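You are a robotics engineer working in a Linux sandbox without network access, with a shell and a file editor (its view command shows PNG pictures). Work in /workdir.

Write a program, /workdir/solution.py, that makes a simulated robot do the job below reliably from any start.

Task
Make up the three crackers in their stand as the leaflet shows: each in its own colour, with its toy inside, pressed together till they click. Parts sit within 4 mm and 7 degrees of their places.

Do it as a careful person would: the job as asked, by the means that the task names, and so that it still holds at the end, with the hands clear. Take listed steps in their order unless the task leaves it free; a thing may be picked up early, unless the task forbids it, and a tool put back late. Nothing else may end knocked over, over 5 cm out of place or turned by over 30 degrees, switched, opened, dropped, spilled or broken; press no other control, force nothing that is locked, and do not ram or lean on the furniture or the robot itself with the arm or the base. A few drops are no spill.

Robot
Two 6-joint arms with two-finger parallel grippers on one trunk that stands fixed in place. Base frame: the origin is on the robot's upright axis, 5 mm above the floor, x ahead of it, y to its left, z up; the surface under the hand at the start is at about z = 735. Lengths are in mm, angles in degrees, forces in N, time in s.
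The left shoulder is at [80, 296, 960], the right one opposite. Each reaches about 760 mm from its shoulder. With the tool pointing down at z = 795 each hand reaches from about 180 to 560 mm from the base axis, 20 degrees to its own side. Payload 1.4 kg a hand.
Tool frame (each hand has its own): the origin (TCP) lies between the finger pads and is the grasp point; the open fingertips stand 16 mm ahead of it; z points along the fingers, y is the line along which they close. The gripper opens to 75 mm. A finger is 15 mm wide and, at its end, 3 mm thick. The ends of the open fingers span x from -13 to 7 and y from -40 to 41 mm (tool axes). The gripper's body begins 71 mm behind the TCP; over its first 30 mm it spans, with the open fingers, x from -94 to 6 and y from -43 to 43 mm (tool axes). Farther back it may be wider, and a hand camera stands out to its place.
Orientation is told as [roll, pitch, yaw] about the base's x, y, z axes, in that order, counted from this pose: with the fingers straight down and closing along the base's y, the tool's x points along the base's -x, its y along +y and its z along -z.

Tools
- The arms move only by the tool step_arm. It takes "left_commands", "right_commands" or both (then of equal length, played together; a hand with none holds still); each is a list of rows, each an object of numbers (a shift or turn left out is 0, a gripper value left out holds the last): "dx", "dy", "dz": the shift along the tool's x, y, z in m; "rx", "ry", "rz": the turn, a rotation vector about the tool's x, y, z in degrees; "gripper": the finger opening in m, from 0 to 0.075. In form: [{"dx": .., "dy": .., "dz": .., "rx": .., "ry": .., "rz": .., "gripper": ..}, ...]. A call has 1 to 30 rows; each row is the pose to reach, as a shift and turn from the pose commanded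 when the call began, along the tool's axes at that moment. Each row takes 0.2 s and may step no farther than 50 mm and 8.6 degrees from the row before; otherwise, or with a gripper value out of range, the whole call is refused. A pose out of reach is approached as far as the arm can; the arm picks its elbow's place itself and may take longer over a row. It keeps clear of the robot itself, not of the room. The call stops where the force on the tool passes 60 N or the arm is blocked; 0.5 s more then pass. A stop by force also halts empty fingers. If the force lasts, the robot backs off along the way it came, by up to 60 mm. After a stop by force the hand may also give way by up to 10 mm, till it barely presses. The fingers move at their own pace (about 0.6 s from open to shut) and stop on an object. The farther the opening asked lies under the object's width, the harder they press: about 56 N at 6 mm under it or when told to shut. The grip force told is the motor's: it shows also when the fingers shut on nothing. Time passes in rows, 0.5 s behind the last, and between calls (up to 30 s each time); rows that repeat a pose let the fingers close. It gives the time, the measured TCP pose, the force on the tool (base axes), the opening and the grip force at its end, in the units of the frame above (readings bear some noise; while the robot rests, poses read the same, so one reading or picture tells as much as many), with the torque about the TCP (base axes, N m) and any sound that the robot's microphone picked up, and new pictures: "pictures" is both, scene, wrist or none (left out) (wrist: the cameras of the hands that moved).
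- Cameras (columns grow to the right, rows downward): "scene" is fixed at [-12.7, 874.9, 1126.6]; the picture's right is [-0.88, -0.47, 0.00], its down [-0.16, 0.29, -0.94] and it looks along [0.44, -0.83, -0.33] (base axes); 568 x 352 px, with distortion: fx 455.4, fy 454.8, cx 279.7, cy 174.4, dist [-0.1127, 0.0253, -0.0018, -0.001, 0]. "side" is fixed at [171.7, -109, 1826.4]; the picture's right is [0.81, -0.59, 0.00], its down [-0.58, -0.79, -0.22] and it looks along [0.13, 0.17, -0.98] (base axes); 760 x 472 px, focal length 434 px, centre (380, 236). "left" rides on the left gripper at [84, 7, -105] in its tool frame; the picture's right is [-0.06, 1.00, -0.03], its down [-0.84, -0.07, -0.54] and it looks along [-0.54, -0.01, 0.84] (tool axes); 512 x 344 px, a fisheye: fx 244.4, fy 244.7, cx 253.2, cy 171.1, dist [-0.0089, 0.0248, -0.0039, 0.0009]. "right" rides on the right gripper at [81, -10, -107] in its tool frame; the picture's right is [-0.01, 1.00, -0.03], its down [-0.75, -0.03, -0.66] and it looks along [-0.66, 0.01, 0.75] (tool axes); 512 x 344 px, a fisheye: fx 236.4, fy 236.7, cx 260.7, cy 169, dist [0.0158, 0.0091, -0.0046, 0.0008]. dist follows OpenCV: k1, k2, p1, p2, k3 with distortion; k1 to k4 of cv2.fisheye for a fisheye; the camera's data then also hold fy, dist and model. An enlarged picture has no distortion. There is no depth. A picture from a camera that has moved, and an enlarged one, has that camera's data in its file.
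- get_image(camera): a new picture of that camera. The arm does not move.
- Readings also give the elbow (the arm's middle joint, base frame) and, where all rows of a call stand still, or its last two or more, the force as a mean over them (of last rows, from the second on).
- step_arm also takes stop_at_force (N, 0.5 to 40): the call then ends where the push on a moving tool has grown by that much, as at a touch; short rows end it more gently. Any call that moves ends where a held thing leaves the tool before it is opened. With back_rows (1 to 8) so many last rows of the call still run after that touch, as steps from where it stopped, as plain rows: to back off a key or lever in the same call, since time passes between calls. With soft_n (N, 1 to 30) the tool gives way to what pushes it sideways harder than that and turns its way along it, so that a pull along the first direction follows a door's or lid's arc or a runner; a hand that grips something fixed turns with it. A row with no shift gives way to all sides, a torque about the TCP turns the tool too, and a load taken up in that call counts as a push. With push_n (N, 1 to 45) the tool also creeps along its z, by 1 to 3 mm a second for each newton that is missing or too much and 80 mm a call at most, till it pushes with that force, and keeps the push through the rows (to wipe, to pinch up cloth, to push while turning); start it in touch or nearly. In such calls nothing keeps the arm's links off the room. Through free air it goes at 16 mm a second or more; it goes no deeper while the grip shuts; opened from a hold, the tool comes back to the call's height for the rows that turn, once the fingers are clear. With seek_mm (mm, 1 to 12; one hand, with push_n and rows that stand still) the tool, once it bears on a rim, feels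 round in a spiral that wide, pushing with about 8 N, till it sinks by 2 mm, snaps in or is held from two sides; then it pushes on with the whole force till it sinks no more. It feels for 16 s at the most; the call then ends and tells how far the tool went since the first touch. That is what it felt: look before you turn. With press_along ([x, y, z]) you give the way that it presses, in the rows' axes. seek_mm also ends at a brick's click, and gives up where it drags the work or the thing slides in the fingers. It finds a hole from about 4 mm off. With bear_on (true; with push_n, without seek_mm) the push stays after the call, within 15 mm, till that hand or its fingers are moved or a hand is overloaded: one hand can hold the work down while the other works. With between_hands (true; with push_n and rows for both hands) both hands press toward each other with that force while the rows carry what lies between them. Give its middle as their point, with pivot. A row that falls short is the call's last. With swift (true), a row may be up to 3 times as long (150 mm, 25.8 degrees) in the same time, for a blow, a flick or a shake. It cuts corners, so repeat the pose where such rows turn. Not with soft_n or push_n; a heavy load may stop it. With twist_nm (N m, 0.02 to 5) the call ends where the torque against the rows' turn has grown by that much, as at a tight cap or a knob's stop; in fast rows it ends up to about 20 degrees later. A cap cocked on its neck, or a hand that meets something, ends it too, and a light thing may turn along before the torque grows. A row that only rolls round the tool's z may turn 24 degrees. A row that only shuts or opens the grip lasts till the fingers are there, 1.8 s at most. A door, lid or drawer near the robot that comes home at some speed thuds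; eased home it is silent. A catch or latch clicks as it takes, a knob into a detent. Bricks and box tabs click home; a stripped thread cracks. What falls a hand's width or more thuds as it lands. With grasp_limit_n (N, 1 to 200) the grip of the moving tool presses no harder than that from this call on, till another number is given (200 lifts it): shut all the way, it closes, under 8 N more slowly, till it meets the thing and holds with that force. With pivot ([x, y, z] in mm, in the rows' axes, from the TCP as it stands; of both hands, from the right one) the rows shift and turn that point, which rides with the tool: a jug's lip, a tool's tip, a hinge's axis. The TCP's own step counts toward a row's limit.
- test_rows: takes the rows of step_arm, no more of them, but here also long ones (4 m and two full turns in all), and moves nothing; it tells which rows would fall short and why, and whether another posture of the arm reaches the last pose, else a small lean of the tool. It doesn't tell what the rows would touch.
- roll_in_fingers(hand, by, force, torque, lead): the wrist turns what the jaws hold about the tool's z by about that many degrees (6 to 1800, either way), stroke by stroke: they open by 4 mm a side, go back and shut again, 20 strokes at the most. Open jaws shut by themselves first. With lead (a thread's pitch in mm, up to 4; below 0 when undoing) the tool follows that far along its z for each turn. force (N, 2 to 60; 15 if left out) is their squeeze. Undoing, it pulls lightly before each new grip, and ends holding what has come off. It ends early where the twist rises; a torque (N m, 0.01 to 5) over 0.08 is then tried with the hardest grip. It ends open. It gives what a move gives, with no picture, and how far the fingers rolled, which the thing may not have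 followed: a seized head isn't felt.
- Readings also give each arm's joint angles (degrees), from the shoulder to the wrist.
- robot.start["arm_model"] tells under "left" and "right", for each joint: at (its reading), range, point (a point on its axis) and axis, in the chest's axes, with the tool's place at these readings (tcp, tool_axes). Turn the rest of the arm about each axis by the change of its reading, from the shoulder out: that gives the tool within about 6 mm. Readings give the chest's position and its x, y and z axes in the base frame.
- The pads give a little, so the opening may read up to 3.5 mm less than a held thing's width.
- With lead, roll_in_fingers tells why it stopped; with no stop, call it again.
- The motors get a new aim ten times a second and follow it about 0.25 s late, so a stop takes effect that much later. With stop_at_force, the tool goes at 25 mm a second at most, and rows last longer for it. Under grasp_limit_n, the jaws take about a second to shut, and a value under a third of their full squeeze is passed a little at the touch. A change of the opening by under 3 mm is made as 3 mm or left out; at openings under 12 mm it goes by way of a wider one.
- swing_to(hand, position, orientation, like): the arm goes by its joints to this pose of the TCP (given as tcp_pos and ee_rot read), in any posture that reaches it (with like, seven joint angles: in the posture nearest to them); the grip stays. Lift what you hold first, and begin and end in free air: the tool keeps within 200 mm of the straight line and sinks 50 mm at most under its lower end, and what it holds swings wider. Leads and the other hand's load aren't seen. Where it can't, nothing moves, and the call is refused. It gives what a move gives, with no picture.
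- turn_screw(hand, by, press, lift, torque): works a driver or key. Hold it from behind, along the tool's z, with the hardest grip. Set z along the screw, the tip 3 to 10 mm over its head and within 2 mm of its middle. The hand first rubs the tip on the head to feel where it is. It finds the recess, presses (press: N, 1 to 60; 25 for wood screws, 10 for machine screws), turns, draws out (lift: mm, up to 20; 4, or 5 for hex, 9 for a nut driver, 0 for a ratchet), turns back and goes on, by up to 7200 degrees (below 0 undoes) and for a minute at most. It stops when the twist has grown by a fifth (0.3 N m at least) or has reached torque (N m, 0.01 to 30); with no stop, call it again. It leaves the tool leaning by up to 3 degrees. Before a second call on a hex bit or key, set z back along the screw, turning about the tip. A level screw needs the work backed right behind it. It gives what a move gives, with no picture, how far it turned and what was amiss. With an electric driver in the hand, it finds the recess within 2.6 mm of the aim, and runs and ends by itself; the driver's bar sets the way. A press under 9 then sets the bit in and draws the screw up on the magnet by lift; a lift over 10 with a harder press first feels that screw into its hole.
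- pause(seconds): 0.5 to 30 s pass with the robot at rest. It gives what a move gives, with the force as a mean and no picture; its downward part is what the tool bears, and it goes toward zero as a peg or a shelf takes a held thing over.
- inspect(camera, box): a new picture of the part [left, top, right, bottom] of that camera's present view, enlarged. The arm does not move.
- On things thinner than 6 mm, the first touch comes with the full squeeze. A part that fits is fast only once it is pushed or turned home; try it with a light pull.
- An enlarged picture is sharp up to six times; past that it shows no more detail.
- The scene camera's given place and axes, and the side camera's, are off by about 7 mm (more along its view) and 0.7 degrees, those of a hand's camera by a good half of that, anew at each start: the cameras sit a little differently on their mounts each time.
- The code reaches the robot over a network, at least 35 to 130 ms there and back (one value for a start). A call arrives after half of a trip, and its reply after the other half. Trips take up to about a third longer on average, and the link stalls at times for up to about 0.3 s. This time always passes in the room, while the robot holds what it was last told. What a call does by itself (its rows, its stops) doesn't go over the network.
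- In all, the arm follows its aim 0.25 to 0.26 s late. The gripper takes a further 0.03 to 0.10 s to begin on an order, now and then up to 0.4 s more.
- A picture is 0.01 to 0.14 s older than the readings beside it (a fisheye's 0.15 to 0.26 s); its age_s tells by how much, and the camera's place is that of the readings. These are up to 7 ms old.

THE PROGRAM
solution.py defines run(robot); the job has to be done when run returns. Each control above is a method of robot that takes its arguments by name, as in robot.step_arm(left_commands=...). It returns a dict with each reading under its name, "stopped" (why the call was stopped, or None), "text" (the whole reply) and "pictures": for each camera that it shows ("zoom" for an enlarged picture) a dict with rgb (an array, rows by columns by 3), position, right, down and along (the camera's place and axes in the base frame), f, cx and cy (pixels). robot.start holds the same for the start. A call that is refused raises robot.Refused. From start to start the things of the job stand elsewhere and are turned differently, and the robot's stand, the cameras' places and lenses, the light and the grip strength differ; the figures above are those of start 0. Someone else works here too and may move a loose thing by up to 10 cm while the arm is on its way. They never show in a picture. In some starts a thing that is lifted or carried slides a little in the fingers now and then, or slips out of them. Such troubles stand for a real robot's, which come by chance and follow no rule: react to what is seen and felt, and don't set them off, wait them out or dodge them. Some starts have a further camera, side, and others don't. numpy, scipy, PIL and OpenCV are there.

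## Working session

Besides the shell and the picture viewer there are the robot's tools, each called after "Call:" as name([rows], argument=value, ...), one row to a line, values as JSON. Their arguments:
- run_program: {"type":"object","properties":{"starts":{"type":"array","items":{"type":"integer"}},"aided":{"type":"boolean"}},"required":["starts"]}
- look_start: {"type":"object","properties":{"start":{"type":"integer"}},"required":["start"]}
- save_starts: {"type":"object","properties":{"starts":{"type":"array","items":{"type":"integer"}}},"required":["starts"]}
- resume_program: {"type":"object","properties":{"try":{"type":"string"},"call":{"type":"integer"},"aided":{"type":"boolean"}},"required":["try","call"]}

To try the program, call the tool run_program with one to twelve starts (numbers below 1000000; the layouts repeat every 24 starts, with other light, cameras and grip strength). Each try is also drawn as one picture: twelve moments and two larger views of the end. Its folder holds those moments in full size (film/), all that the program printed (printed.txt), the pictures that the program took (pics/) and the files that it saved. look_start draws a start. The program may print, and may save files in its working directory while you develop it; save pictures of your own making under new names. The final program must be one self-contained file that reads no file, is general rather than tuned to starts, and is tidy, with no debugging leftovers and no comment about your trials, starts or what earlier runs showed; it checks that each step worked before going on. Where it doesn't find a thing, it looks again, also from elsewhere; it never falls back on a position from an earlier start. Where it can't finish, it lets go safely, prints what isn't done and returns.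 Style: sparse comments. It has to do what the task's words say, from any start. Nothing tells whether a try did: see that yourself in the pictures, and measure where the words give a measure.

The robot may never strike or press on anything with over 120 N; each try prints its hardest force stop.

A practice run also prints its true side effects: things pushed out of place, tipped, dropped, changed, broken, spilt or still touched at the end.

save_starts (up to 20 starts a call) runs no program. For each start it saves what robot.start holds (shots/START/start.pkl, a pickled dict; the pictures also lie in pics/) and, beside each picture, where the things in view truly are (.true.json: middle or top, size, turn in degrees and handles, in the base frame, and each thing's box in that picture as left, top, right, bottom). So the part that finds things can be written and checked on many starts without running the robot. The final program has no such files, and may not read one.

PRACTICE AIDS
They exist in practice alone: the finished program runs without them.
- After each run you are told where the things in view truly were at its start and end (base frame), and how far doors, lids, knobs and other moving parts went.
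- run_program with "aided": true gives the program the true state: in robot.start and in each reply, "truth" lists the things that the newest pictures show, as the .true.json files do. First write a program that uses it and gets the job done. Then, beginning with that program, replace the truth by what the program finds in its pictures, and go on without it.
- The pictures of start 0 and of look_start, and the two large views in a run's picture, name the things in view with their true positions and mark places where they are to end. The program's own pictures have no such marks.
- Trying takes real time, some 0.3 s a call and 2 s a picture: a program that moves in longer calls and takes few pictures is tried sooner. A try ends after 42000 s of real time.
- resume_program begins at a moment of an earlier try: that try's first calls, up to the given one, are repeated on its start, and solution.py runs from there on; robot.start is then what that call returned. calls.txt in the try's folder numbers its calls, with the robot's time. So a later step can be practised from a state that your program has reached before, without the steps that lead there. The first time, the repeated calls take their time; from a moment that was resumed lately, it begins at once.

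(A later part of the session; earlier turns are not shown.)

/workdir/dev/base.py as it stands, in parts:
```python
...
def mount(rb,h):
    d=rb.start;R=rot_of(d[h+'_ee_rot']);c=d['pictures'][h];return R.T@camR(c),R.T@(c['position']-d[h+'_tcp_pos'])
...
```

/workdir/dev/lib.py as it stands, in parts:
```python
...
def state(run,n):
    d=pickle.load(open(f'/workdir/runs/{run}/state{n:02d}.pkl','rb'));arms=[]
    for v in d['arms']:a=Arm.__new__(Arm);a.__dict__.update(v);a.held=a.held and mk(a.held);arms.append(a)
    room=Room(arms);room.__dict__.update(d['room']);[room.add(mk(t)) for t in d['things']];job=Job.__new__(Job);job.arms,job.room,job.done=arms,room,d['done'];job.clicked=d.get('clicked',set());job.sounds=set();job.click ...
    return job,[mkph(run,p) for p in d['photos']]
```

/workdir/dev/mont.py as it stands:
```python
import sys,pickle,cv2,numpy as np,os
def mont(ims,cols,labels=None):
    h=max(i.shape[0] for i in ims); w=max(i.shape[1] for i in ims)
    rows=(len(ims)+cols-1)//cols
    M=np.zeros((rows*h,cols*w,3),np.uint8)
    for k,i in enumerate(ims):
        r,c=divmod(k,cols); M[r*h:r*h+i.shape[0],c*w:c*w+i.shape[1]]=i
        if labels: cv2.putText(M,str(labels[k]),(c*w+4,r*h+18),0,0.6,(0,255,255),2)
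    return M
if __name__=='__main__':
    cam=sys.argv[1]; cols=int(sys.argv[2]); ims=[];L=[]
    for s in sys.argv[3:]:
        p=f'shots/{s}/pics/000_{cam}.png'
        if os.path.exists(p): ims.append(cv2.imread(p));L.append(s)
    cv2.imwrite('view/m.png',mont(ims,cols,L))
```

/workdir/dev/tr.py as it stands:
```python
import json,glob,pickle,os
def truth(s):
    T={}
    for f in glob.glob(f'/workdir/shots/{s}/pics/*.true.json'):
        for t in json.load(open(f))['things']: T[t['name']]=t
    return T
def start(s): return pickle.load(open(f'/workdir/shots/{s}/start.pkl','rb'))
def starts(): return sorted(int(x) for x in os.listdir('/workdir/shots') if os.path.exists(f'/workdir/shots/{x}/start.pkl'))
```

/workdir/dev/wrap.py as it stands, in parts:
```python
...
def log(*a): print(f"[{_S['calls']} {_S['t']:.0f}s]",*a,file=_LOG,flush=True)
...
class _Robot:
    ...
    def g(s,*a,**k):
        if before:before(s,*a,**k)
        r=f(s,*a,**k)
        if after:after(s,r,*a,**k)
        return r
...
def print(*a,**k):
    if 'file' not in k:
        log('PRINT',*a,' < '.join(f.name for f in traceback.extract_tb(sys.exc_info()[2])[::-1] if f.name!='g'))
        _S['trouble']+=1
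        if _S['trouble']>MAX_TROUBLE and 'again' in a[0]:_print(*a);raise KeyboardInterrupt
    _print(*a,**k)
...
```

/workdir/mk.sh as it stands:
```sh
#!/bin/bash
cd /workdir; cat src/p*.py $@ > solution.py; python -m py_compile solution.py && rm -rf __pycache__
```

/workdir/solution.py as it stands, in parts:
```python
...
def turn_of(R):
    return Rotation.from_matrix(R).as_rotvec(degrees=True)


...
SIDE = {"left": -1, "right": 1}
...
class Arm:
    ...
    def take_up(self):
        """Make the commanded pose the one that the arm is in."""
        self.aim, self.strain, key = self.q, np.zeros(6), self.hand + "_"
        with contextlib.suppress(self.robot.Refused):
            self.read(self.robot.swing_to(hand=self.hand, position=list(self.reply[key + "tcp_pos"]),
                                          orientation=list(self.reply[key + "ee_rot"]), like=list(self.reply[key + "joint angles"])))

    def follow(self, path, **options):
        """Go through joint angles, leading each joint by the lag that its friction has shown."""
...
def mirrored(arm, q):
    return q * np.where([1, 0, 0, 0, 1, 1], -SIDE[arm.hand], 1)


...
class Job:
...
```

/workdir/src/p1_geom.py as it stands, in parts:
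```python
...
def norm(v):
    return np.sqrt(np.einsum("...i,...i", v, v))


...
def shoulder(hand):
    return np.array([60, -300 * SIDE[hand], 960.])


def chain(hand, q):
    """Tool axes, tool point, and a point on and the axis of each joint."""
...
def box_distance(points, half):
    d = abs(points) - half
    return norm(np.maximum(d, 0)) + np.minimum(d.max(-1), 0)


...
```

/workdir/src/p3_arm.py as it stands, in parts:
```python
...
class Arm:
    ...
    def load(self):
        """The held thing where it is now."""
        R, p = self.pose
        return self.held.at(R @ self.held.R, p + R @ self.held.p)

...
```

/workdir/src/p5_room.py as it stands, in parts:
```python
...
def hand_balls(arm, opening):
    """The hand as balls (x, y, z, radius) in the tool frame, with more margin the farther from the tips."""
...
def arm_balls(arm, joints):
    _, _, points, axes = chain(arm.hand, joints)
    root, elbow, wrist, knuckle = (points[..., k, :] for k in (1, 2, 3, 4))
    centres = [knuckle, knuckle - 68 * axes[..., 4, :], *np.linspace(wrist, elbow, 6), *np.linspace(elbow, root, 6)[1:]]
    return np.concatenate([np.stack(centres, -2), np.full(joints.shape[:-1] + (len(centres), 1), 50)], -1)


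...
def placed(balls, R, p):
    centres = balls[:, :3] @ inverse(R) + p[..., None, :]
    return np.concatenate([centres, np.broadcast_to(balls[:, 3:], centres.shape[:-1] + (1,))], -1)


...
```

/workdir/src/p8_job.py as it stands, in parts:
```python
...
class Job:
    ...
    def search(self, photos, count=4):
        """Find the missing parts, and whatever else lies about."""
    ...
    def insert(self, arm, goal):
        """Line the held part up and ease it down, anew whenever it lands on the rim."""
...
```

View /workdir/runs/017_start57/film.png

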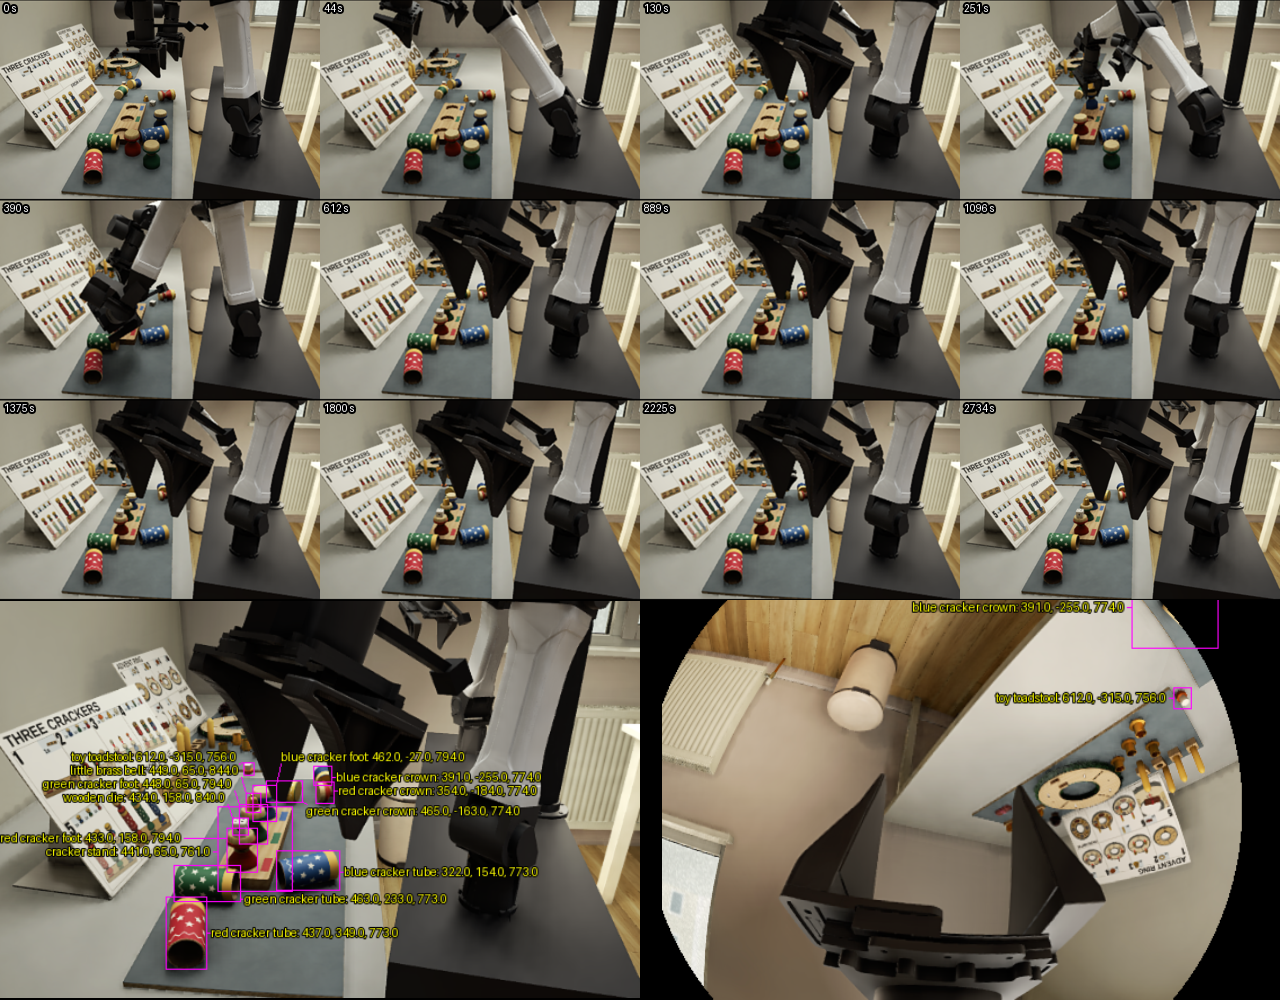

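```bash
cd /workdir/dev && grep -n "STEP\|GRASP\|THINGS" ../runs/017_start57/log.txt | head -24 | cut -c1-700; cat ../src/p6_find.py
```

```text
23:[77 142s] THINGS stand [445.  68. 762.] t0 m0.57 | red tube [437. 352. 775.] t90 m0.75 | green tube [465. 236. 774.] t90 m0.59 | red crown [ 362. -181.  774.] t92 m0.51 | red foot [370. 234. 787.] t1 m0.49 | green foot [297. 275. 786.] t0 m0.49 | blue tube [325. 156. 774.] t89 m0.47 | blue foot [323.  78. 786.] t0 m0.33 | green crown [ 574. -161.  775.] t91 m0.32 | blue crown [ 556. -303.  771.] t83 m0.31 | die [ 403. -108.  760.] t3 m0.55 | bell [ 449. -151.  760.] t0 m0.81 | toadstool [ 620. -308.  752.] t176 m0.63 size 1.071 floor 751.1 done 0
24:[77 142s] STEP state2
25:[77 142s] == GRASP red foot left cost 3.9 final True lean 10 open 66
63:[118 202s] STEP state3
64:[118 202s] == GRASP blue foot left cost 4.0 final True lean 20 open 66
123:[191 287s] STEP state4
124:[191 287s] == GRASP green foot left cost 4.0 final True lean 10 open 66
183:[255 362s] STEP state5
184:[255 362s] == GRASP bell right cost 7.4 final True lean 30 open 45
247:[334 449s] STEP state6
248:[334 449s] == GRASP die left cost 12.7 final True lean 11 open 29
287:[383 517s] STEP state7
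288:[383 517s] == GRASP blue crown right cost 4.9 final False lean 17 open 66
297:[405 562s] STEP state9
298:[405 562s] == GRASP green crown right cost 5.6 final False lean 15 open 66
307:[431 612s] STEP state11
308:[431 612s] == GRASP green crown right cost 5.2 final False lean 10 open 66
317:[449 652s] STEP state13
318:[449 652s] == GRASP green crown right cost 4.4 final False lean 10 open 66
327:[472 695s] STEP state15
328:[472 695s] == GRASP green crown right cost 5.5 final False lean 10 open 66
337:[495 740s] STEP state17
338:[495 740s] == GRASP green crown right cost 4.5 final False lean 10 open 66
347:[516 784s] STEP state19


# ---------------------------------------------------------------- finding things

CELL = 5
TABLE = lattice(np.arange(130, 860, CELL), np.arange(-760, 760, CELL), [0]).reshape(-1, 1520 // CELL, 3)
CUBE_TURNS = Rotation.create_group("O").as_matrix()


def best_views(photos, point, count, others=()):
    worth = np.array([photo.lookup(point + 12 * ring(np.arange(0, 360, 90)))[1].mean() * photo.f / norm(point - photo.p)
                      * (1.1 - screened(point[None], photo.p, others, photo.balls)[0]) for photo in photos])
    return [photos[k] for k in np.argsort(-worth)[:count] if worth[k] > 0]


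def main_paint(thing):
    special = {"stand": WOOD, "die": DARK, "bell": BRASS, "toadstool": ORANGE}
    return special[str(thing)] if str(thing) in special else COLOURS.index(thing.colour)


def agreement(thing, places, photos):
    """How well the photos show the thing's paints, and nothing like it round about, were it at each of these places."""
    points, paints, squareness = thing.shape.aspects
    offsets, kinds = points @ thing.R.T * thing.size, paints[:, None] == np.unique(paints)
    hits, total = np.zeros((2, len(places), kinds.shape[1])) + [[[0]], [[1e-9]]]
    halo = 0
    for photo in photos:
        eye = unit(thing.local(photo.p))
        weight = squareness[(Shape.BEARINGS @ eye).argmax()]
        k = np.flatnonzero(weight)
        index, shown = photo.lookup(places[:, None] + offsets[k])
        hits += (photo.paints[index + (paints[k],)] * (shown * weight[k])) @ kinds[k] / 255
        total += (shown * weight[k]) @ kinds[k]
        around = [way * (thing.shape.extent(way) + 4) for way in ring(np.arange(0, 360, 36)) @ align(Z, eye).T]
        index, shown = photo.lookup(places[:, None] + thing.world(around) - thing.p)
        halo += (photo.paints[index + (main_paint(thing),)] * shown).mean(1) / 255 / len(photos)
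    return np.exp((np.log(hits / total + .03) * total ** .4).sum(1) / (total ** .4).sum(1)) * (1 - halo) ** 2


def seeds(room, thing, photos, count):
    """The places where the photos best agree on the thing's main paint."""
    paint = main_paint(thing)
    points = TABLE + Z * (room.bed(thing, TABLE)[..., None] + (18 if thing.kind in ("toy", "stand") else 25))
    hits, total = np.zeros((2,) + TABLE.shape[:2])
    for photo in photos:
        index, shown = photo.lookup(points)
        weight = shown * (300 / norm(points - photo.p)) ** 3
        hits += cv2.blur(photo.paints[..., paint], (7, 7))[index] * weight / 255
        total += weight
    share = hits / (total + .1) * room.nearness(points)
    for normals, offsets in room.leaflets:
        share[(points @ normals.T - offsets).max(-1) < 6] = 0
    for other in room.others(thing):
        near = norm(points - other.p) < other.reach + 10
        share[near] *= other.bulk(points[near]) > 3
    width = thing.radius / CELL
    share = ndimage.gaussian_filter(share, .5 * width) - (thing.kind == "toy") * ndimage.gaussian_filter(share, 1.5 * width)
    peaks = (share == ndimage.maximum_filter(share, 7)) & (share > .005)
    return points[peaks][np.argsort(-share[peaks])[:count]]


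def resting_turns(thing):
    """Orientations to try, in groups: upright, lying, and odd ones."""
    if thing.kind == "stand":
        return [spin(Z, np.arange(0, 360, 8))]
    if str(thing) == "die":
        return [np.vstack([spin(Z, np.arange(0, 180, 18)) @ align(up, Z) for up in (Z, X, Y, -Y, -Z)])]
    odd = [spin(Z, np.arange(0, 360, 45)) @ spin(X, lean) for lean in (45, 130)] + [spin(X, [180])]
    return [spin(X, [0]), spin(Z, np.arange(0, 360, 20)) @ spin(X, thing.lying), np.vstack(odd)]


def read_die(die, photos, others=()):
    """The same die, turned so that its pips match the photos."""
    normals = np.vstack([np.eye(3), -np.eye(3)])
    faces = np.array([lattice(*[np.linspace(-7.5, 7.5, 10)] * 2, [die.shape.radius]) @ align(Z, n).T for n in normals])
    shades = np.zeros(faces.shape[:2])
    for photo in photos:
        points = die.world(faces)
        shown = photo.lookup(points)[1] & ~screened(points.reshape(-1, 3), photo.p, others, photo.balls).reshape(6, -1)
        grey = photo.colours(photo.project(points)[0]).mean(2)
        grey = (grey - (grey * shown).sum(1, keepdims=True) / (shown.sum(1, keepdims=True) + 1e-9)) * shown
        facing = np.maximum(normals @ unit(die.local(photo.p)) - .25, 0) * shown.mean(1)
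        shades += unit(grey) * facing[:, None] * photo.f / norm(photo.p - die.p)
    pips = np.exp(-(norm((faces @ CUBE_TURNS[:, None])[..., None, :] - die.shape.pips).min(-1) / 2.3) ** 2)
    return die.at(die.R @ CUBE_TURNS[(unit(pips - pips.mean(2, keepdims=True)) * shades).sum((1, 2)).argmin()], die.p)


def guesses_at(room, thing, seed, views):
    """The best resting pose of each group near the seed, the likeliest first."""
    step = 2.2 if str(thing) == "die" else thing.radius / (4 if thing.kind in ("stand", "toy") else 3)
    grid, guesses = lattice(*[np.arange(-4, 5) * step] * 2, [-9, 9] if thing.kind == "stand" else [0]), []
    for turns in resting_turns(thing):
        trials = [thing.at(R, seed) for R in turns]
        for trial in trials:
            places = seed + grid
            places[:, 2] = room.bed(thing, places) + trial.stature + grid[:, 2]
            scores = agreement(trial, places, views)
            trial.p, trial.merit = places[scores.argmax()], scores.max() * room.nearness(seed)
        guesses.append(ranked(trials)[0])
    return ranked(guesses)


def ranked(things):
    return sorted(things, key=lambda thing: -thing.merit)


def candidates(room, thing, photos, count):
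    """Likely poses of a thing, each with its merit."""
    others = room.others(thing)
    sites = [guesses_at(room, thing, seed, views) for seed in seeds(room, thing, photos, 2 * count + 2)
             if (views := best_views(photos, seed, 5, others))]
    sites.sort(key=lambda site: -site[0].merit)
    return ranked(judge(guess, photos, others) for site in sites[:count] for guess in site
                  if guess.merit > max(.6 * site[0].merit, .4 * sites[0][0].merit))


def judge(guess, photos, others):
    """Fit a guess to the photos and rate it."""
    views = best_views(photos, guess.p, 5, others)
    if not views:
        return guess.at(guess.R, guess.p)
    stand, noise = guess.kind == "stand", max(.2, .3 * norm(views[0].p - guess.p) / views[0].f)
    if str(guess) == "die":
        guess = read_die(fit(guess, views, others, (4, 2), noise=noise), views, others)
    spans = (25, 12, 6, 3) if stand else (6, 3) if guess.kind == "toy" else (12, 6, 3)
    thing = fit(guess, views, others, spans, sizing=5 if stand else 1e-3, noise=noise)
    askew = abs(angle(thing.axis, Z) - [0, thing.lying, 180 * (thing.lying == 90)]).min()
    thing.merit = thing.support * agreement(thing, thing.p[None], views)[0] * np.interp(askew, [10, 25], [1, .75])
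    return thing


def overlap(a, b):
    return norm(a.p - b.p) < a.reach + b.reach and min(a.bulk(b.surface).min(), b.bulk(a.surface).min(), a.bulk(b.p[None])[0]) < -5


def find(room, keys, photos, count=4):
    """Look for things in wide photos, and add to the room those that show clearly."""
    pool = [t for key in keys for t in candidates(room, Thing(*key, room.size), photos, count)]
    found = []
    for thing in sorted(pool, key=lambda t: -t.merit * room.nearness(t.p)):
        lift = thing.p[2] - thing.stature - room.floor
        if (thing.merit > .15 and thing.key not in found and (thing.kind == "stand" or -15 < lift < 28)
                and not any(overlap(thing, other) for other in room.others(thing))):
            found.append(room.add(thing).key)


def find_mat(room, photos):
    """The axes, middle and half size of the grey mat that the stand is on, from its edges against the paler table."""
    middle, axes, best = room.things[STAND].p, [np.arange(-n, n + 1) * CELL for n in (140, 60)], (0, None)
    points, rise, weight = TABLE + Z * room.floor, np.zeros((2,) + TABLE.shape[:2]), .3
    for photo in photos:
        index, shown = photo.lookup(points)
        colours = photo.rgb[index] / photo.white
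        worth = ndimage.binary_erosion(shown & (colours.min(2) > .65 * colours.max(2))) * (400 / norm(points - photo.p)) ** 2
        rise, weight = rise + np.clip(np.gradient(np.log(colours[..., 0] + .1)), -.1, .1) * worth, weight + worth
    for R in spin(Z, np.arange(50, 130, .7))[:, :2, :2]:
        cells = (middle[:2] + lattice(*axes) @ R.T - TABLE[0, 0, :2]) / CELL
        along, across = (R.T @ [ndimage.map_coordinates(r / weight, cells.T, order=1) for r in rise]).reshape(2, len(axes[0]), -1)
        sums = along.cumsum(1) + across.cumsum(0)
        for i, j in itertools.product(range(138, 156), range(52, 60)):
            boxes = sums[i:, j:] - sums[:-i, j:] - sums[i:, :-j] + sums[:-i, :-j]
            if boxes.max() > best[0]:
                (a, b), half = np.unravel_index(boxes.argmax(), boxes.shape), np.array([i, j]) * CELL / 2
                best = boxes.max(), (R, middle[:2] + R @ (half + [axes[0][a], axes[1][b]]), half)
    return best[1]


def find_table(room, photos):
    """The cells of the pale table top."""
    votes = 0
    for photo in photos:
        index, shown = photo.lookup(TABLE + Z * room.floor)
        colours = photo.rgb[index] / photo.white
        votes = votes + shown * ((colours.min(2) > np.maximum(.8 * colours.max(2), .4)) - .7)
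    labels = ndimage.label(ndimage.binary_opening((votes > 0) | (room.off_mat(TABLE) < 0), iterations=3))[0]
    cells = np.argwhere(labels == np.bincount(labels[labels > 0]).argmax())[:, ::-1]
    return TABLE[cv2.fillConvexPoly(np.zeros(labels.shape, np.uint8), cv2.convexHull(np.int32(cells)), 1) > 0]


def find_clutter(room, photos):
    """Points above the table that look coloured in nearly every photo and belong to no known thing."""
    points = (find_table(room, photos)[:, None] + Z * (room.floor + np.arange(0, 70, 6)[:, None])).reshape(-1, 3)
    things = list(room.things.values())
    for exact in (False, True):
        hits, total = np.zeros((2, len(points)))
        for photo in photos:
            index, shown = photo.lookup(points)
            if exact:
                shown[shown] = ~screened(photo.p + 1.5 * (points[shown] - photo.p), photo.p, things)
            hits += shown & (photo.paints[..., :IVORY].max(2) > 150)[index]
            total += shown
        points = points[(hits >= 3) & (hits > .8 * total)]
        for thing in things:
            points = points[thing.bulk(points) > 6]
    return cKDTree(points) if len(points) else None
```

```bash
cd /workdir/dev && sed -n 1,24p ../runs/017_start57/log.txt | cut -c1-200; cat vf.py; sed -n 140,415p ../src/p1_geom.py | grep -n "class Thing" ; sed -n '/^class Thing/,$p' ../src/p1_geom.py
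```

```text
[3 5s] TEXT left joints allow a turn about the tool's z of: [200.0, -40.0]
[4 6s] TEXT left joints allow a turn about the tool's z of: [200.0, -40.0]
[6 10s] TEXT right joints allow a turn about the tool's z of: [40.0, -80.0]
[7 11s] TEXT right joints allow a turn about the tool's z of: [40.0, -80.0]
[9 14s] TEXT left joints allow a turn about the tool's z of: [190.0, -50.0]
[10 15s] TEXT left joints allow a turn about the tool's z of: [190.0, -50.0]
[12 18s] TEXT right joints allow a turn about the tool's z of: [50.0, -190.0]
[13 19s] TEXT right joints allow a turn about the tool's z of: [50.0, -190.0]
[45 59s] RESYNC left [-0.4  2.3 -3.3  1.9 -0.6 -0.6] [ 2.3 33.4 44.9 81.7 -7.6 20. ] ['first_survey', 'work', 'run', 'run', '<module>', '_run_code']
[57 69s] SEARCH state1
[64 112s]    fit#0 judge die n2 s0.88 d[-1.9 -1.4 -2.9] a4.5 tilt2.1
[64 112s]    fit#1 judge die n2 s0.82 d[ 0.  -0.1  0. ] a1.3 tilt3.1
[64 112s]    fit#2 judge die n2 s0.87 d[ 0.6  3.1 -2.5] a5.1 tilt177.7
[64 112s]    fit#3 judge die n2 s0.78 d[ 0.4 -0.6 -1.3] a2.3 tilt0.8
[70 123s]    fit#4 judge bell n2 s0.80 d[-0.1 -0.2 -6.5] a2.8 tilt2.2
[70 123s]    fit#5 judge bell n2 s0.84 d[ 3.2 -3.5 -6. ] a0.4 tilt0.4
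[70 123s]    fit#6 judge bell n2 s0.49 d[ 0.  -2.5 -3.3] a10.9 tilt89.2
[70 123s]    fit#7 judge bell n2 s0.37 d[ 1.7 -1.  -8.8] a3.8 tilt42.5
[76 136s]    fit#8 judge toadstool n2 s0.50 d[ 1.9 -0.1 -6.9] a12.5 tilt124.9
[76 136s]    fit#9 judge toadstool n2 s0.94 d[ 1.8  0.4 -4.3] a3.5 tilt176.5
[76 136s]    fit#10 judge toadstool n2 s0.52 d[ 3.3 -3.9 -4.2] a10.3 tilt74.6
[76 136s]    fit#11 judge toadstool n2 s0.35 d[10.7  1.6 -6.7] a15.6 tilt15.6
[77 142s] THINGS stand [445.  68. 762.] t0 m0.57 | red tube [437. 352. 775.] t90 m0.75 | green tube [465. 236. 774.] t90 m0.59 | red crown [ 362. -181.  774.] t92 m0.51 | red foot [370. 234. 787.] t1 
[77 142s] STEP state2
from lib import *
run=sys.argv[1];ims=[];L=[];sc=float(os.environ.get('SC',.6))
for i in sys.argv[2:]:
    if '_' in i:run=i;continue
    who,t,P,O,a,k,r=getfit(run,int(i))
    for p in P:ims.append(draw(p,[r],None,O));L.append(f'{i} {who} {r.support:.2f}')
show(ims,int(1300/512/sc),sc,L)
219:class Thing:
class Thing:
    """A shape, its size against the nominal one, and its pose."""

    def __init__(self, kind, colour="", size=1., R=None, p=None):
        self.kind, self.colour, self.shape, self.size, self.R, self.p = kind, colour, shape_of(kind, colour), size, R, p
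        self.key, self.support, self.merit = (kind, colour), 0., 0.

    def __str__(self):
        return TOYS[self.colour] if self.kind == "toy" else f"{self.colour} {self.kind}".strip()

    def at(self, R, p):
        return Thing(self.kind, self.colour, self.size, R, np.array(p, float))

    @property
    def axis(self):
        return self.R[:, 2]

    @property
    def radius(self):
        return self.shape.radius * self.size

    @property
    def height(self):
        return self.shape.height * self.size

    @property
    def reach(self):
        return self.shape.reach * self.size

    @property
    def surface(self):
        return self.world(self.shape.aspects[0])

    @property
    def stature(self):
        """The height of the middle above the lowest point."""
        return self.shape.extent(-self.R[2]) * self.size

    @property
    def lying(self):
        """The tilt at which it rests on its side."""
        return {"toadstool": 76, "bell": 100}.get(str(self), 90)

    def world(self, points):
        return self.p + np.asarray(points) @ self.R.T * self.size

    def local(self, points):
        return (points - self.p) @ self.R / self.size

    def distance(self, points):
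        return self.shape.distance(self.local(points)) * self.size

    def bulk(self, points):
        """The distance to the thing, taking a tube as solid."""
        if self.kind != "tube":
            return self.distance(points)
        local = self.local(points) * self.size
        return box_distance(np.stack([norm(local[..., :2]), local[..., 2]], -1), np.array([self.radius, self.height / 2]))
```

```bash
cd /workdir/dev && SC=.9 python vf.py 017_start57 9; python - <<'E'
import json,glob
for f in sorted(glob.glob('/workdir/shots/*/pics/*.true.json')):
    d=json.load(open(f))
    L=d if isinstance(d,list) else d.get('things',d)
    for t in L:
        if isinstance(t,dict) and any(w in t.get('name','') for w in('toadstool','bell','die')) and t.get('tilt',0)>3: print(f.split('/')[3],t['name'],t['tilt'])
E
```

```text
23 toy toadstool 76
23 toy toadstool 76
23 toy toadstool 76
23 toy toadstool 76
9 toy toadstool 76
9 toy toadstool 76
9 toy toadstool 76
9 toy toadstool 76
```

View /workdir/view/m.png

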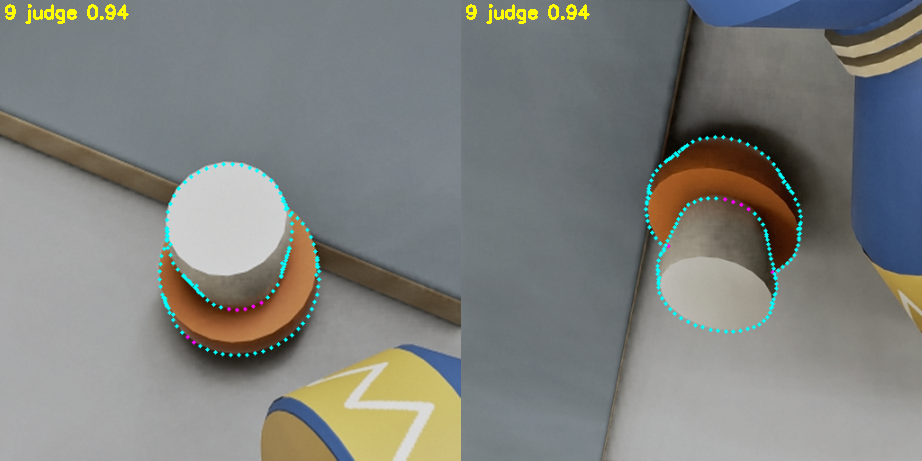

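```bash
cd /workdir/dev && grep -B1 -A1 "RESYNC" ../runs/017_start59/log.txt ../runs/017_start36/log.txt ../runs/017_start57/log.txt | grep "RESYNC\|TEXT r.*hand" | cut -c1-220; cat > /tmp/a.py <<'E'
import sys;sys.path.insert(0,'/workdir/dev')
from lib import *
job,_=state('017_start34',5);arm=job.arms[1]
import re
Q=[np.array([-57.6,13.5,134.9,43.9,-23.5,93.8])]
for l in open('/workdir/runs/017_start59/log.txt'):
    if 'RESYNC right' in l:Q.append(np.array(re.findall(r'\[([-\d. ]+)\]',l)[1].split(),float))
for q in Q:
    R,p,pts,ax=chain('right',q);B=np.vstack([placed(hand_balls(arm,60),R,p),arm_balls(arm,q)[:8]]);g=box_distance(B[:,:3]-[0,0,450],np.array([140,400,450]))-B[:,3]
    print(q,p,R[:,2],'elbow',pts[2],'wrist',pts[3],'knuckle',pts[4],'cam',p+R@arm.mount[1]);k=g.argsort()[:3];print(k,len(B),g[k],B[k])
E
python /tmp/a.py; cat mock.py; ls ../shots
```

```text
../runs/017_start59/log.txt:[48 65s] RESYNC right [ 0.2  2.2 -3.5  2.1  0.6  0.6] [ -2.2  33.7  44.7  82.1   7.6 -20.2] ['first_survey', 'work', 'run', 'run', '<module>', '_run_code']
../runs/017_start59/log.txt-[934 1420s] TEXT right hand out of reach, approached as far as the arm can: row 9 (row 9: the arm would meet the robot's body; short by 14.0 mm and 3.0 degrees)
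../runs/017_start59/log.txt:[934 1420s] RESYNC right [10.4 14.  -0.2 -6.3  5.9  4.3] [-37.4  14.3 121.2  65.2   1.8   5.5] ['follow', 'travel', 'grasp', 'step']
../runs/017_start36/log.txt-[660 971s] TEXT right hand out of reach, approached as far as the arm can: row 11 (row 11: the arm would meet the robot's body; short by 15.0 mm and 4.0 degrees)
../runs/017_start36/log.txt:[660 971s] RESYNC right [ 2.6 -2.8  8.2 -1.2 -7.3 -6.8] [-48.2 -29.9 136.2  71.2 -35.8 -38.1] ['travel', 'post_watcher', 'place', 'step', 'work']
../runs/017_start57/log.txt:[45 59s] RESYNC left [-0.4  2.3 -3.3  1.9 -0.6 -0.6] [ 2.3 33.4 44.9 81.7 -7.6 20. ] ['first_survey', 'work', 'run', 'run', '<module>', '_run_code']
../runs/017_start57/log.txt:[758 1276s] RESYNC right [  2.9   1.8   0.4   0.1   2.9 -17.1] [ 20.4  52.4  67.2  63.4   7.5 -78.7] ['follow', 'travel', 'set_down', 'step']
../runs/017_start57/log.txt:[972 1710s] RESYNC right [ 0.1  2.5 -3.7  1.5 -0.7  0.1] [  5.1  61.3  58.9  62.7 -29.7  90.3] ['travel', 'grasp', 'step', 'work']
../runs/017_start57/log.txt:[1332 2439s] RESYNC right [-0.1 -0.8 -0.2 -0.2 -0.  -0.1] [17.8 49.8 72.5 62.3 -0.1 11.4] ['follow', 'line', 'lift', 'step', 'work']
[-57.6  13.5 134.9  43.9 -23.5  93.8] [ 267.56 -428.17  834.65] [ 0.23  0.38 -0.9 ] elbow [ 103.74 -368.92 1216.71] wrist [ 199.91 -520.46 1039.47] knuckle [ 191.46 -507.15  967.17] cam [ 313.58 -432.01  960.18]
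[88 93 78] 127 [33.86 38.3  41.46] [[ 159.49 -448.06  886.43   18.  ]
 [ 180.52 -439.08  895.67   18.  ]
 [ 164.07 -446.61  869.25   11.  ]]
[ -2.2  33.7  44.7  82.1   7.6 -20.2] [ 492.8  -353.71 1050.64] [ 0.33 -0.14 -0.93] elbow [ 226.36 -306.39 1179.64] wrist [ 454.12 -315.14 1287.67] knuckle [ 478.8  -316.09 1217.92] cam [ 383.02 -369.66 1125.38]
[126 125 112] 127 [242.67 278.86 302.47] [[ 226.36 -306.39 1179.64   50.  ]
 [ 271.91 -308.14 1201.24   50.  ]
 [ 372.29 -373.99 1132.24   26.  ]]
[-37.4  14.3 121.2  65.2   1.8   5.5] [ 197.45 -406.36  873.78] [-0.3   0.19 -0.93] elbow [ 127.69 -351.75 1215.82] wrist [ 298.11 -482.05 1083.13] knuckle [ 277.33 -466.16 1013.91] cam [ 167.08 -375.23 1000.27]
[ 4 10  2] 127 [36.23 37.78 39.41] [[ 169.04 -424.26  863.75    1.61]
 [ 170.39 -425.56  867.86    1.93]
 [ 171.35 -426.44  862.56    1.61]]
import lib
from lib import *
import tr,traceback,collections
from t_plan import wedge
class Mock:
    class Refused(Exception):pass
    def __init__(s,n):
        s.start=tr.start(n);s.d={k:v for k,v in s.start.items() if k!='pictures'};s.d['stopped']=None;s.n=0;s.ph=0;s.t=0
        s.P={h:(Rotation.from_euler('xyz',s.d[h+'_ee_rot'],degrees=True).as_matrix()@DOWN,np.array(s.d[h+'_tcp_pos'])) for h in SIDE}
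    def swing_to(s,**k):return dict(s.d)
    def step_arm(s,**k):
        s.n+=1;h='left' if 'left_commands' in k else 'right';rows=k[h+'_commands'];r=rows[-1];R,p=s.P[h];s.t+=.6+.2*len(rows)
        R,p=s.P[h]=R@turn([r['rx'],r['ry'],r['rz']]),p+R@[r['dx'],r['dy'],r['dz']]*1000;a=joints_for(h,R,p);g=SIDE[h]
        s.d.update({h+'_tcp_pos':p,h+'_ee_rot':Rotation.from_matrix(R@DOWN).as_euler('xyz',degrees=True),h+'_joint angles':[g*a[0],a[1],0,a[2],a[3],90+g*a[4],g*a[5]],'text':''})
        if 'gripper' in r:s.d[h+'_finger_gap']=r['gripper']*1000 or (44 if k.get('grasp_limit_n',0)>SQUEEZE['toy'] else 20)
        return dict(s.d)
    def inspect(s,**k):
        s.ph+=1;return {'pictures':{'zoom':dict(rgb=np.zeros((32,32,3),np.uint8),f=20,cx=16,cy=16,right=X,down=Y,along=Z,position=X)}}
def ffit(t,*a,**k):t=t.at(t.R,t.p);t.support=t.merit=.9;return t
lib.fit=lib.judge=ffit;lib.FRICTION*=.01
def press(s,*a,**k):s.sounds.add('click')
Arm.press=press
def truth(n):
    if n==12:return cached(36)[3]
    return tr.truth(n)
def setup(n):
    T=truth(n);rb=Mock(n if n!=12 else 0);job=Job(rb);room=job.room;b=T['cracker board']
    room.floor=b['foot_top_z'][1];room.mat=spin(Z,b['yaw'])[:2,:2],np.array(b['centre'][:2]),np.array(b['size'][:2])/2
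    room.leaflets=[wedge(T['cracker leaflet'],room.floor)] if 'cracker leaflet' in T else []
    for k in KEYS:
        t=tthings(T,*k)[int(os.environ.get('FLIP',0))*-1];room.add(t);room.size=t.size
    return rb,job
if __name__=='__main__':
  for n in map(int,sys.argv[1:]):
    rb,job=setup(n);t0=time.time();out=[]
    G=job.grasp;S=job.sight
    def grasp(p):out.append(f'{p.thing.kind[:2]}{p.cost:.0f}'+'*'*(not p.final));return G(p)
    def sight(a):
        if not job.watcher:out[-1]+='!'
        return S(a)
    H=job.press_home
    def ph(a,t):
        out.append('T%.0f/%.0f'%(angle(a.pose[0][:,2],-Z),norm((jacobian(a.hand,a.joints,top_of(t))[:,2]*36*57.3/STIFFNESS)[3:])));return H(a,t)
    job.grasp=grasp;job.sight=sight;job.press_home=ph
    sg=min(job.room.clearance(a,placed(hand_balls(a,75),*a.forward(np.linspace(u,v,12)))).min() for a in job.arms[:0] for u,v in zip(mirrored(a,SURVEY),mirrored(a,SURVEY)[1:])) if 0 else 0
    RT=job.room.route
    def route(a,g,o):
        try:return RT(a,g,o)
        except Trouble:
            out.append("NOWAY");del job.room.route;pickle.dump((job.room,a,g,o),open(f"/tmp/noway{n}.pkl","wb"));raise
    job.room.route=route
    try:
        for _ in range(32):
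            if len(job.done)<12:job.step();job.park(*job.arms)
    except Exception as e:out.append(traceback.format_exc()[-500:] if not isinstance(e,Trouble) else str(e)+str([f.name for f in traceback.extract_tb(e.__traceback__)][1:]))
    print(n,len(job.done),'cpu %.0f calls %d t %.0f'%(time.time()-t0,rb.n,rb.t),' '.join(out),flush=True)
0
1
10
11
13
14
15
16
17
18
19
2
20
21
22
23
24
25
26
27
3
4
5
6
7
8
9
```

Call:
save_starts(starts=[100,101,102,103,104,105,106,107,108,109,110,111,112,113,114,115,116,117,118,119])

```text
shots/100: start.pkl, pics/000_scene.true.json, pics/000_right.true.json, pics/000_left.true.json, pics/000_side.true.json
shots/101: start.pkl, pics/000_scene.true.json, pics/000_right.true.json, pics/000_left.true.json, pics/000_side.true.json
shots/102: start.pkl, pics/000_scene.true.json, pics/000_right.true.json, pics/000_left.true.json, pics/000_side.true.json
shots/103: start.pkl, pics/000_scene.true.json, pics/000_right.true.json, pics/000_left.true.json, pics/000_side.true.json
shots/104: start.pkl, pics/000_scene.true.json, pics/000_right.true.json, pics/000_left.true.json, pics/000_side.true.json
shots/105: start.pkl, pics/000_scene.true.json, pics/000_right.true.json, pics/000_left.true.json, pics/000_side.true.json
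shots/106: start.pkl, pics/000_scene.true.json, pics/000_right.true.json, pics/000_left.true.json, pics/000_side.true.json
shots/107: start.pkl, pics/000_scene.true.json, pics/000_right.true.json, pics/000_left.true.json, pics/000_side.true.json
shots/108: start.pkl, pics/000_scene.true.json, pics/000_right.true.json, pics/000_left.true.json, pics/000_side.true.json
shots/109: start.pkl, pics/000_scene.true.json, pics/000_right.true.json, pics/000_left.true.json, pics/000_side.true.json
shots/110: start.pkl, pics/000_scene.true.json, pics/000_right.true.json, pics/000_left.true.json, pics/000_side.true.json
shots/111: start.pkl, pics/000_scene.true.json, pics/000_right.true.json, pics/000_left.true.json, pics/000_side.true.json
shots/112: start.pkl, pics/000_scene.true.json, pics/000_right.true.json, pics/000_left.true.json, pics/000_side.true.json
shots/113: start.pkl, pics/000_scene.true.json, pics/000_right.true.json, pics/000_left.true.json, pics/000_side.true.json
shots/114: start.pkl, pics/000_scene.true.json, pics/000_right.true.json, pics/000_left.true.json, pics/000_side.true.json
shots/115: start.pkl, pics/000_scene.true.json, pics/000_right.true.json, pics/000_left.true.json, pics/000_side.true.json
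shots/116: start.pkl, pics/000_scene.true.json, pics/000_right.true.json, pics/000_left.true.json, pics/000_side.true.json
shots/117: start.pkl, pics/000_scene.true.json, pics/000_right.true.json, pics/000_left.true.json, pics/000_side.true.json
shots/118: start.pkl, pics/000_scene.true.json, pics/000_right.true.json, pics/000_left.true.json, pics/000_side.true.json
shots/119: start.pkl, pics/000_scene.true.json, pics/000_right.true.json, pics/000_left.true.json, pics/000_side.true.json
```

```bash
cd /workdir && cat > dev/x5.py <<'E'

import pickle
def run(robot):
    job=Job(robot);rng=np.random.default_rng(1);out=[]
    for arm in job.arms:
        arm.take_up();arm.follow(mirrored(arm,np.array([0,10,80,85,0,0.])),opening=75 if arm.hand=='left' else 50)
    for arm in job.arms:
        q=rng.uniform([-100,-50,60,-60,-80,-110],[100,70,172,85,80,110],(60000,6))
        R,p=chain(arm.hand,q)[:2];B=np.concatenate([placed(hand_balls(arm,arm.gap),R,p),arm_balls(arm,q)[:,:8]],1)
        g=(box_distance(B[...,:3]-[0,0,450],np.array([140,400,450]))-B[...,3]).min(1)
        k=np.flatnonzero((g>5)&(g<110)&(p[:,2]>740)&(p[:,1]*-SIDE[arm.hand]>-50)&(p[:,0]>100))[:350]
        R0,p0=chain(arm.hand,arm.aim)[:2]
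        for i in k:
            mid=q[i].copy();mid[1:3]=min(q[i,1],10),80
            path=np.vstack([np.linspace(arm.aim,mid,7)[1:],np.linspace(mid,q[i],6)[1:]]);Rs,ps=chain(arm.hand,path)[:2]
            rows=[dict(zip(("dx","dy","dz","rx","ry","rz"),r)) for r in np.c_[(ps-p0)@R0/1000,turn_of(R0.T@Rs)].tolist()]
            try:t=robot.test_rows(**{arm.hand+'_commands':rows})['text']
            except robot.Refused as e:t='REF '+str(e)
            out.append((arm.hand,arm.gap,path,t))
    pickle.dump((out,[a.mount for a in job.arms]),open('body.pkl','wb'))
E
cp solution.py /tmp/sol_keep.py; ./mk.sh dev/x5.py
```

```text
(no output)
```

Call:
run_program(starts=[34], aided=true)

```text
start 34: the program ran to its end; ended at 50 s after 704 calls; force stops 0; side effects: none; picture: runs/019_start34/film.png
truly, at the start (base frame, mm): cracker stand middle [399.0, -66.0, 763.0], turned -88.0 degrees; red cracker foot middle [356.0, 187.0, 788.0], turned -9.0 degrees; wooden die middle [408.0, -379.0, 764.0], turned 175.0 degrees; green cracker foot middle [307.0, 267.0, 788.0], turned -132.0 degrees; little brass bell middle [351.0, -231.0, 767.0], turned 179.0 degrees; blue cracker foot middle [246.0, -125.0, 788.0], turned -135.0 degrees; toy toadstool middle [409.0, -282.0, 767.0], turned 97.0 degrees; red cracker tube middle [261.0, 85.0, 776.0], turned 157.0 degrees; red cracker crown middle [244.0, -262.0, 776.0], turned 75.0 degrees; green cracker tube middle [537.0, 232.0, 776.0], turned -176.0 degrees; green cracker crown middle [301.0, -376.0, 776.0], turned -67.0 degrees; blue cracker tube middle [457.0, 242.0, 776.0], turned 167.0 degrees; blue cracker crown middle [310.0, -303.0, 776.0], turned -109.0 degrees; cracker board middle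 [364.0, -44.0, 748.0], turned -102.0 degrees; cracker leaflet middle [696.0, -90.0, 876.0], turned -107.0 degrees
truly, at the end (base frame, mm): cracker stand middle [399.0, -66.0, 763.0], turned -88.0 degrees; red cracker foot middle [356.0, 187.0, 788.0], turned -9.0 degrees; wooden die middle [408.0, -379.0, 764.0], turned 175.0 degrees; green cracker foot middle [307.0, 267.0, 788.0], turned -132.0 degrees; little brass bell middle [351.0, -231.0, 767.0], turned 179.0 degrees; blue cracker foot middle [246.0, -125.0, 788.0], turned -135.0 degrees; toy toadstool middle [409.0, -282.0, 767.0], turned 97.0 degrees; red cracker tube middle [261.0, 85.0, 776.0], turned 157.0 degrees; red cracker crown middle [244.0, -262.0, 776.0], turned 75.0 degrees; green cracker tube middle [537.0, 232.0, 776.0], turned -176.0 degrees; green cracker crown middle [301.0, -376.0, 776.0], turned -67.0 degrees; blue cracker tube middle [457.0, 242.0, 776.0], turned 167.0 degrees; blue cracker crown middle [310.0, -303.0, 776.0], turned -109.0 degrees; brass candle cup middle [395.0, -558.0, 768.0], turned -102.0 degrees; cracker board middle [364.0, -44.0, 748.0], turned -102.0 degrees; brass candle cup middle [464.0, -572.0, 768.0], turned -101.0 degrees
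```

```bash
cd /workdir && ./mk.sh dev/wrap.py; cd dev && cat > /tmp/a.py <<'E'
import sys;sys.path.insert(0,'/workdir/dev')
from lib import *
import re,collections
out,m=pickle.load(open('/workdir/runs/019_start34/body.pkl','rb'))
C=collections.Counter(re.sub(r'[-\d.]+','#',t)[:200] for *_,t in out)
for k,v in C.most_common(8):print(v,k)
print([t for *_,t in out if 'body' in t][:3])
E
python /tmp/a.py
```

```text
582 every row is in reach
30 left hand would fall short: row # (row #: the arm would meet the robot's body; short by # mm and # degrees; no clear posture reaches the last pose from here; it does with the tool turned by [#, #, #] 
17 right hand would fall short: row # (row #: the arm would meet the robot's body; short by # mm and # degrees; no clear posture reaches the last pose from here; it does with the tool turned by [#, #, #]
9 right hand would fall short: row #, # (row #: the arm is stretched; short by # mm and # degrees; another posture of the arm reaches the last pose)
9 right hand would fall short: row #, # (row #: the arm can't take that pose from this posture; short by # mm and # degrees; another posture of the arm reaches the last pose)
6 left hand would fall short: row #, # (row #: the arm is stretched; short by # mm and # degrees; another posture of the arm reaches the last pose)
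6 left hand would fall short: row #, # (row #: the arm can't take that pose from this posture; short by # mm and # degrees; another posture of the arm reaches the last pose)
6 left hand would fall short: row # (row #: joint # at its end (# is at the shoulder); short by # mm and # degrees; another posture of the arm reaches the last pose)
["left hand would fall short: row 11 (row 11: the arm would meet the robot's body; short by 16.0 mm and 3.0 degrees; no clear posture reaches the last pose from here; it does with the tool turned by [-28.0, 5.0, 11.0] degrees about the base axes)", "left hand would fall short: row 11 (row 11: the arm would meet the robot's body; short by 78.0 mm and 15.0 degrees; no clear posture reaches the last pose from here; it does with the tool turned by [-10.0, 6.0, -28.0] degrees about the base axes)", "left hand would fall short: row 11 (row 11: the arm would meet the robot's body; short by 23.0 mm and 3.0 degrees; no clear posture reaches the last pose from here; it does with the tool turned by [-15.0, -22.0, -14.0] degrees about the base axes)"]
```

```bash
cd /workdir/dev && cat > /tmp/a.py <<'E'
import sys;sys.path.insert(0,'/workdir/dev')
from lib import *
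import re
out,m=pickle.load(open('/workdir/runs/019_start34/body.pkl','rb'))
job,_=state('017_start34',5);rows=[]
for h,gap,path,t in out:
    if t!='every row is in reach' and 'row 11: the arm would meet' not in t:continue
    arm=job.arms[h=='right'];q=path[-1];R,p,pts,ax=chain(h,q);H=placed(hand_balls(arm,gap),R,p);A=arm_balls(arm,q)[:8];B=np.vstack([H,A])
    g=box_distance(B[:,:3]-[0,0,450],np.array([140,400,450]))-B[:,3]
    U=np.linspace(pts[1],pts[2],12);U=np.vstack([U,np.linspace(shoulder(h),shoulder(h)-60*Z,4)]);u=(norm(H[:,None,:3]-U)-H[:,3:]).min()
    rows.append(('body' in t,g.min(),u,g.argmin(),*B[g.argmin(),:3],h=='right',float(re.search(r'short by (\S+)',t)[1]) if 'body' in t else 0))
r=np.array(rows);np.set_printoptions(precision=0)
b=r[r[:,0]>0];print(b[b[:,1].argsort()][:,1:].astype(int).tolist());o=r[r[:,0]==0];print('OK low g',o[o[:,1].argsort()][:30,1:].astype(int).tolist());print('OK low u',o[o[:,2].argsort()][:10,1:3].astype(int).tolist())
E
python /tmp/a.py
```

```text
[[4, 31, 112, 118, -306, 930, 1, 49], [5, 127, 88, 163, -386, 844, 1, 26], [5, 126, 112, 105, 431, 835, 0, 15], [6, 145, 97, 164, -99, 891, 1, 10], [6, 154, 112, 146, 432, 792, 0, 16], [7, 28, 78, 126, 255, 918, 0, 36], [8, 69, 103, 166, 303, 862, 0, 17], [8, 130, 103, 150, -424, 886, 1, 25], [9, 162, 121, 186, -432, 916, 1, 7], [10, 144, 107, 168, 165, 897, 0, 14], [10, -3, 112, 76, 315, 936, 0, 78], [10, 98, 112, 176, 400, 792, 0, 6], [12, 148, 112, 162, 430, 846, 0, 12], [12, 27, 112, 71, 362, 938, 0, 9], [12, 10, 5, 99, -169, 914, 1, 28], [12, 35, 112, 118, 330, 938, 0, 8], [13, 146, 121, 203, -382, 835, 1, 4], [13, 66, 112, 112, 420, 933, 0, 17], [13, 117, 88, 171, -239, 753, 1, 42], [13, 84, 107, 105, 431, 852, 0, 23], [14, 28, 112, 89, 253, 940, 0, 76], [15, 113, 5, 156, -273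, 762, 1, 3], [15, 60, 112, 123, 370, 941, 0, 11], [16, 14, 112, 95, 336, 942, 0, 67], [16, 145, 107, 174, 171, 819, 0, 11], [17, 167, 4, 158, 72, 853, 0, 11], [17, 159, 4, 159, -9, 845, 1, 14], [18, 190, 78, 169, 108, 823, 0, 24], [19, 101, 102, 168, 424, 877, 0, 11], [19, 71, 103, 138, -437, 846, 1, 9], [20, 175, 4, 161, 12, 801, 0, 16], [20, 11, 1, 101, 223, 922, 0, 16], [21, 42, 5, 119, 383, 923, 0, 16], [22, 18, 107, 180, 267, 905, 0, 67], [23, 184, 92, 181, -61, 839, 1, 8], [24, 30, 76, 168, 257, 921, 0, 17], [26, 145, 107, 141, 444, 879, 0, 11], [27, 137, 78, 150, -437, 872, 1, 3], [35, 29, 103, 193, 322, 900, 0, 10], [36, 19, 12, 113, 420, 933, 0, 49], [37, 42, 68, 163, 256, 942, 0, 8], [38, 8, 4, 174, -210, 919, 1, 8], [39, 1, 18, 181, -241, 902, 1, 37], [39, 24, 112, 127, 278, 965, 0, 4], [40, 15, 107, 198, 373, 905, 0, 11], [55, 18, 5, 163, -289, 951, 1, 10], [62, 22, 112, 123, 270, 988, 0, 7], [72, 24, 2, 141, -147, 973, 1, 9], [74, -7, 4, 172, -219, 969, 1, 33], [77, 22, 103, 226, 291, 940, 0, 10]]
OK low g [[4, 46, 112, 140, 331, 930, 0, 0], [5, 104, 68, 142, -148, 915, 1, 0], [7, 102, 116, 156, -408, 904, 1, 0], [7, 72, 79, 155, -250, 910, 1, 0], [7, 134, 112, 109, -131, 933, 1, 0], [8, 188, 112, 173, 84, 905, 0, 0], [8, 52, 0, 123, 374, 909, 0, 0], [8, 54, 112, 151, -307, 932, 1, 0], [8, 80, 69, 158, 265, 901, 0, 0], [8, 49, 112, 63, 387, 934, 0, 0], [8, 167, 92, 166, -102, 903, 1, 0], [9, 143, 121, 186, -126, 937, 1, 0], [9, 190, 121, 184, 157, 940, 0, 0], [10, 70, 119, 164, 229, 955, 0, 0], [10, 38, 92, 90, -201, 928, 1, 0], [10, 99, 119, 169, 118, 953, 0, 0], [10, 143, 112, 93, -436, 805, 1, 0], [11, 105, 5, 152, -99, 898, 1, 0], [11, 43, 112, 121, 240, 937, 0, 0], [11, 92, 5, 153, 381, 875, 0, 0], [11, 80, 112, 162, 365, 930, 0, 0], [11, 58, 0, 127, -350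, 913, 1, 0], [12, 209, 112, 173, -71, 918, 1, 0], [12, 54, 112, 87, -388, 938, 1, 0], [12, 90, 92, 169, 282, 907, 0, 0], [12, 65, 112, 140, -233, 938, 1, 0], [13, 115, 92, 170, -154, 904, 1, 0], [13, 125, 112, 179, -164, 891, 1, 0], [13, 97, 112, 179, -288, 869, 1, 0], [13, 91, 52, 155, 178, 913, 0, 0]]
OK low u [[30, 15], [40, 20], [75, 30], [97, 34], [25, 35], [82, 37], [72, 37], [10, 38], [13, 40], [41, 41]]
```

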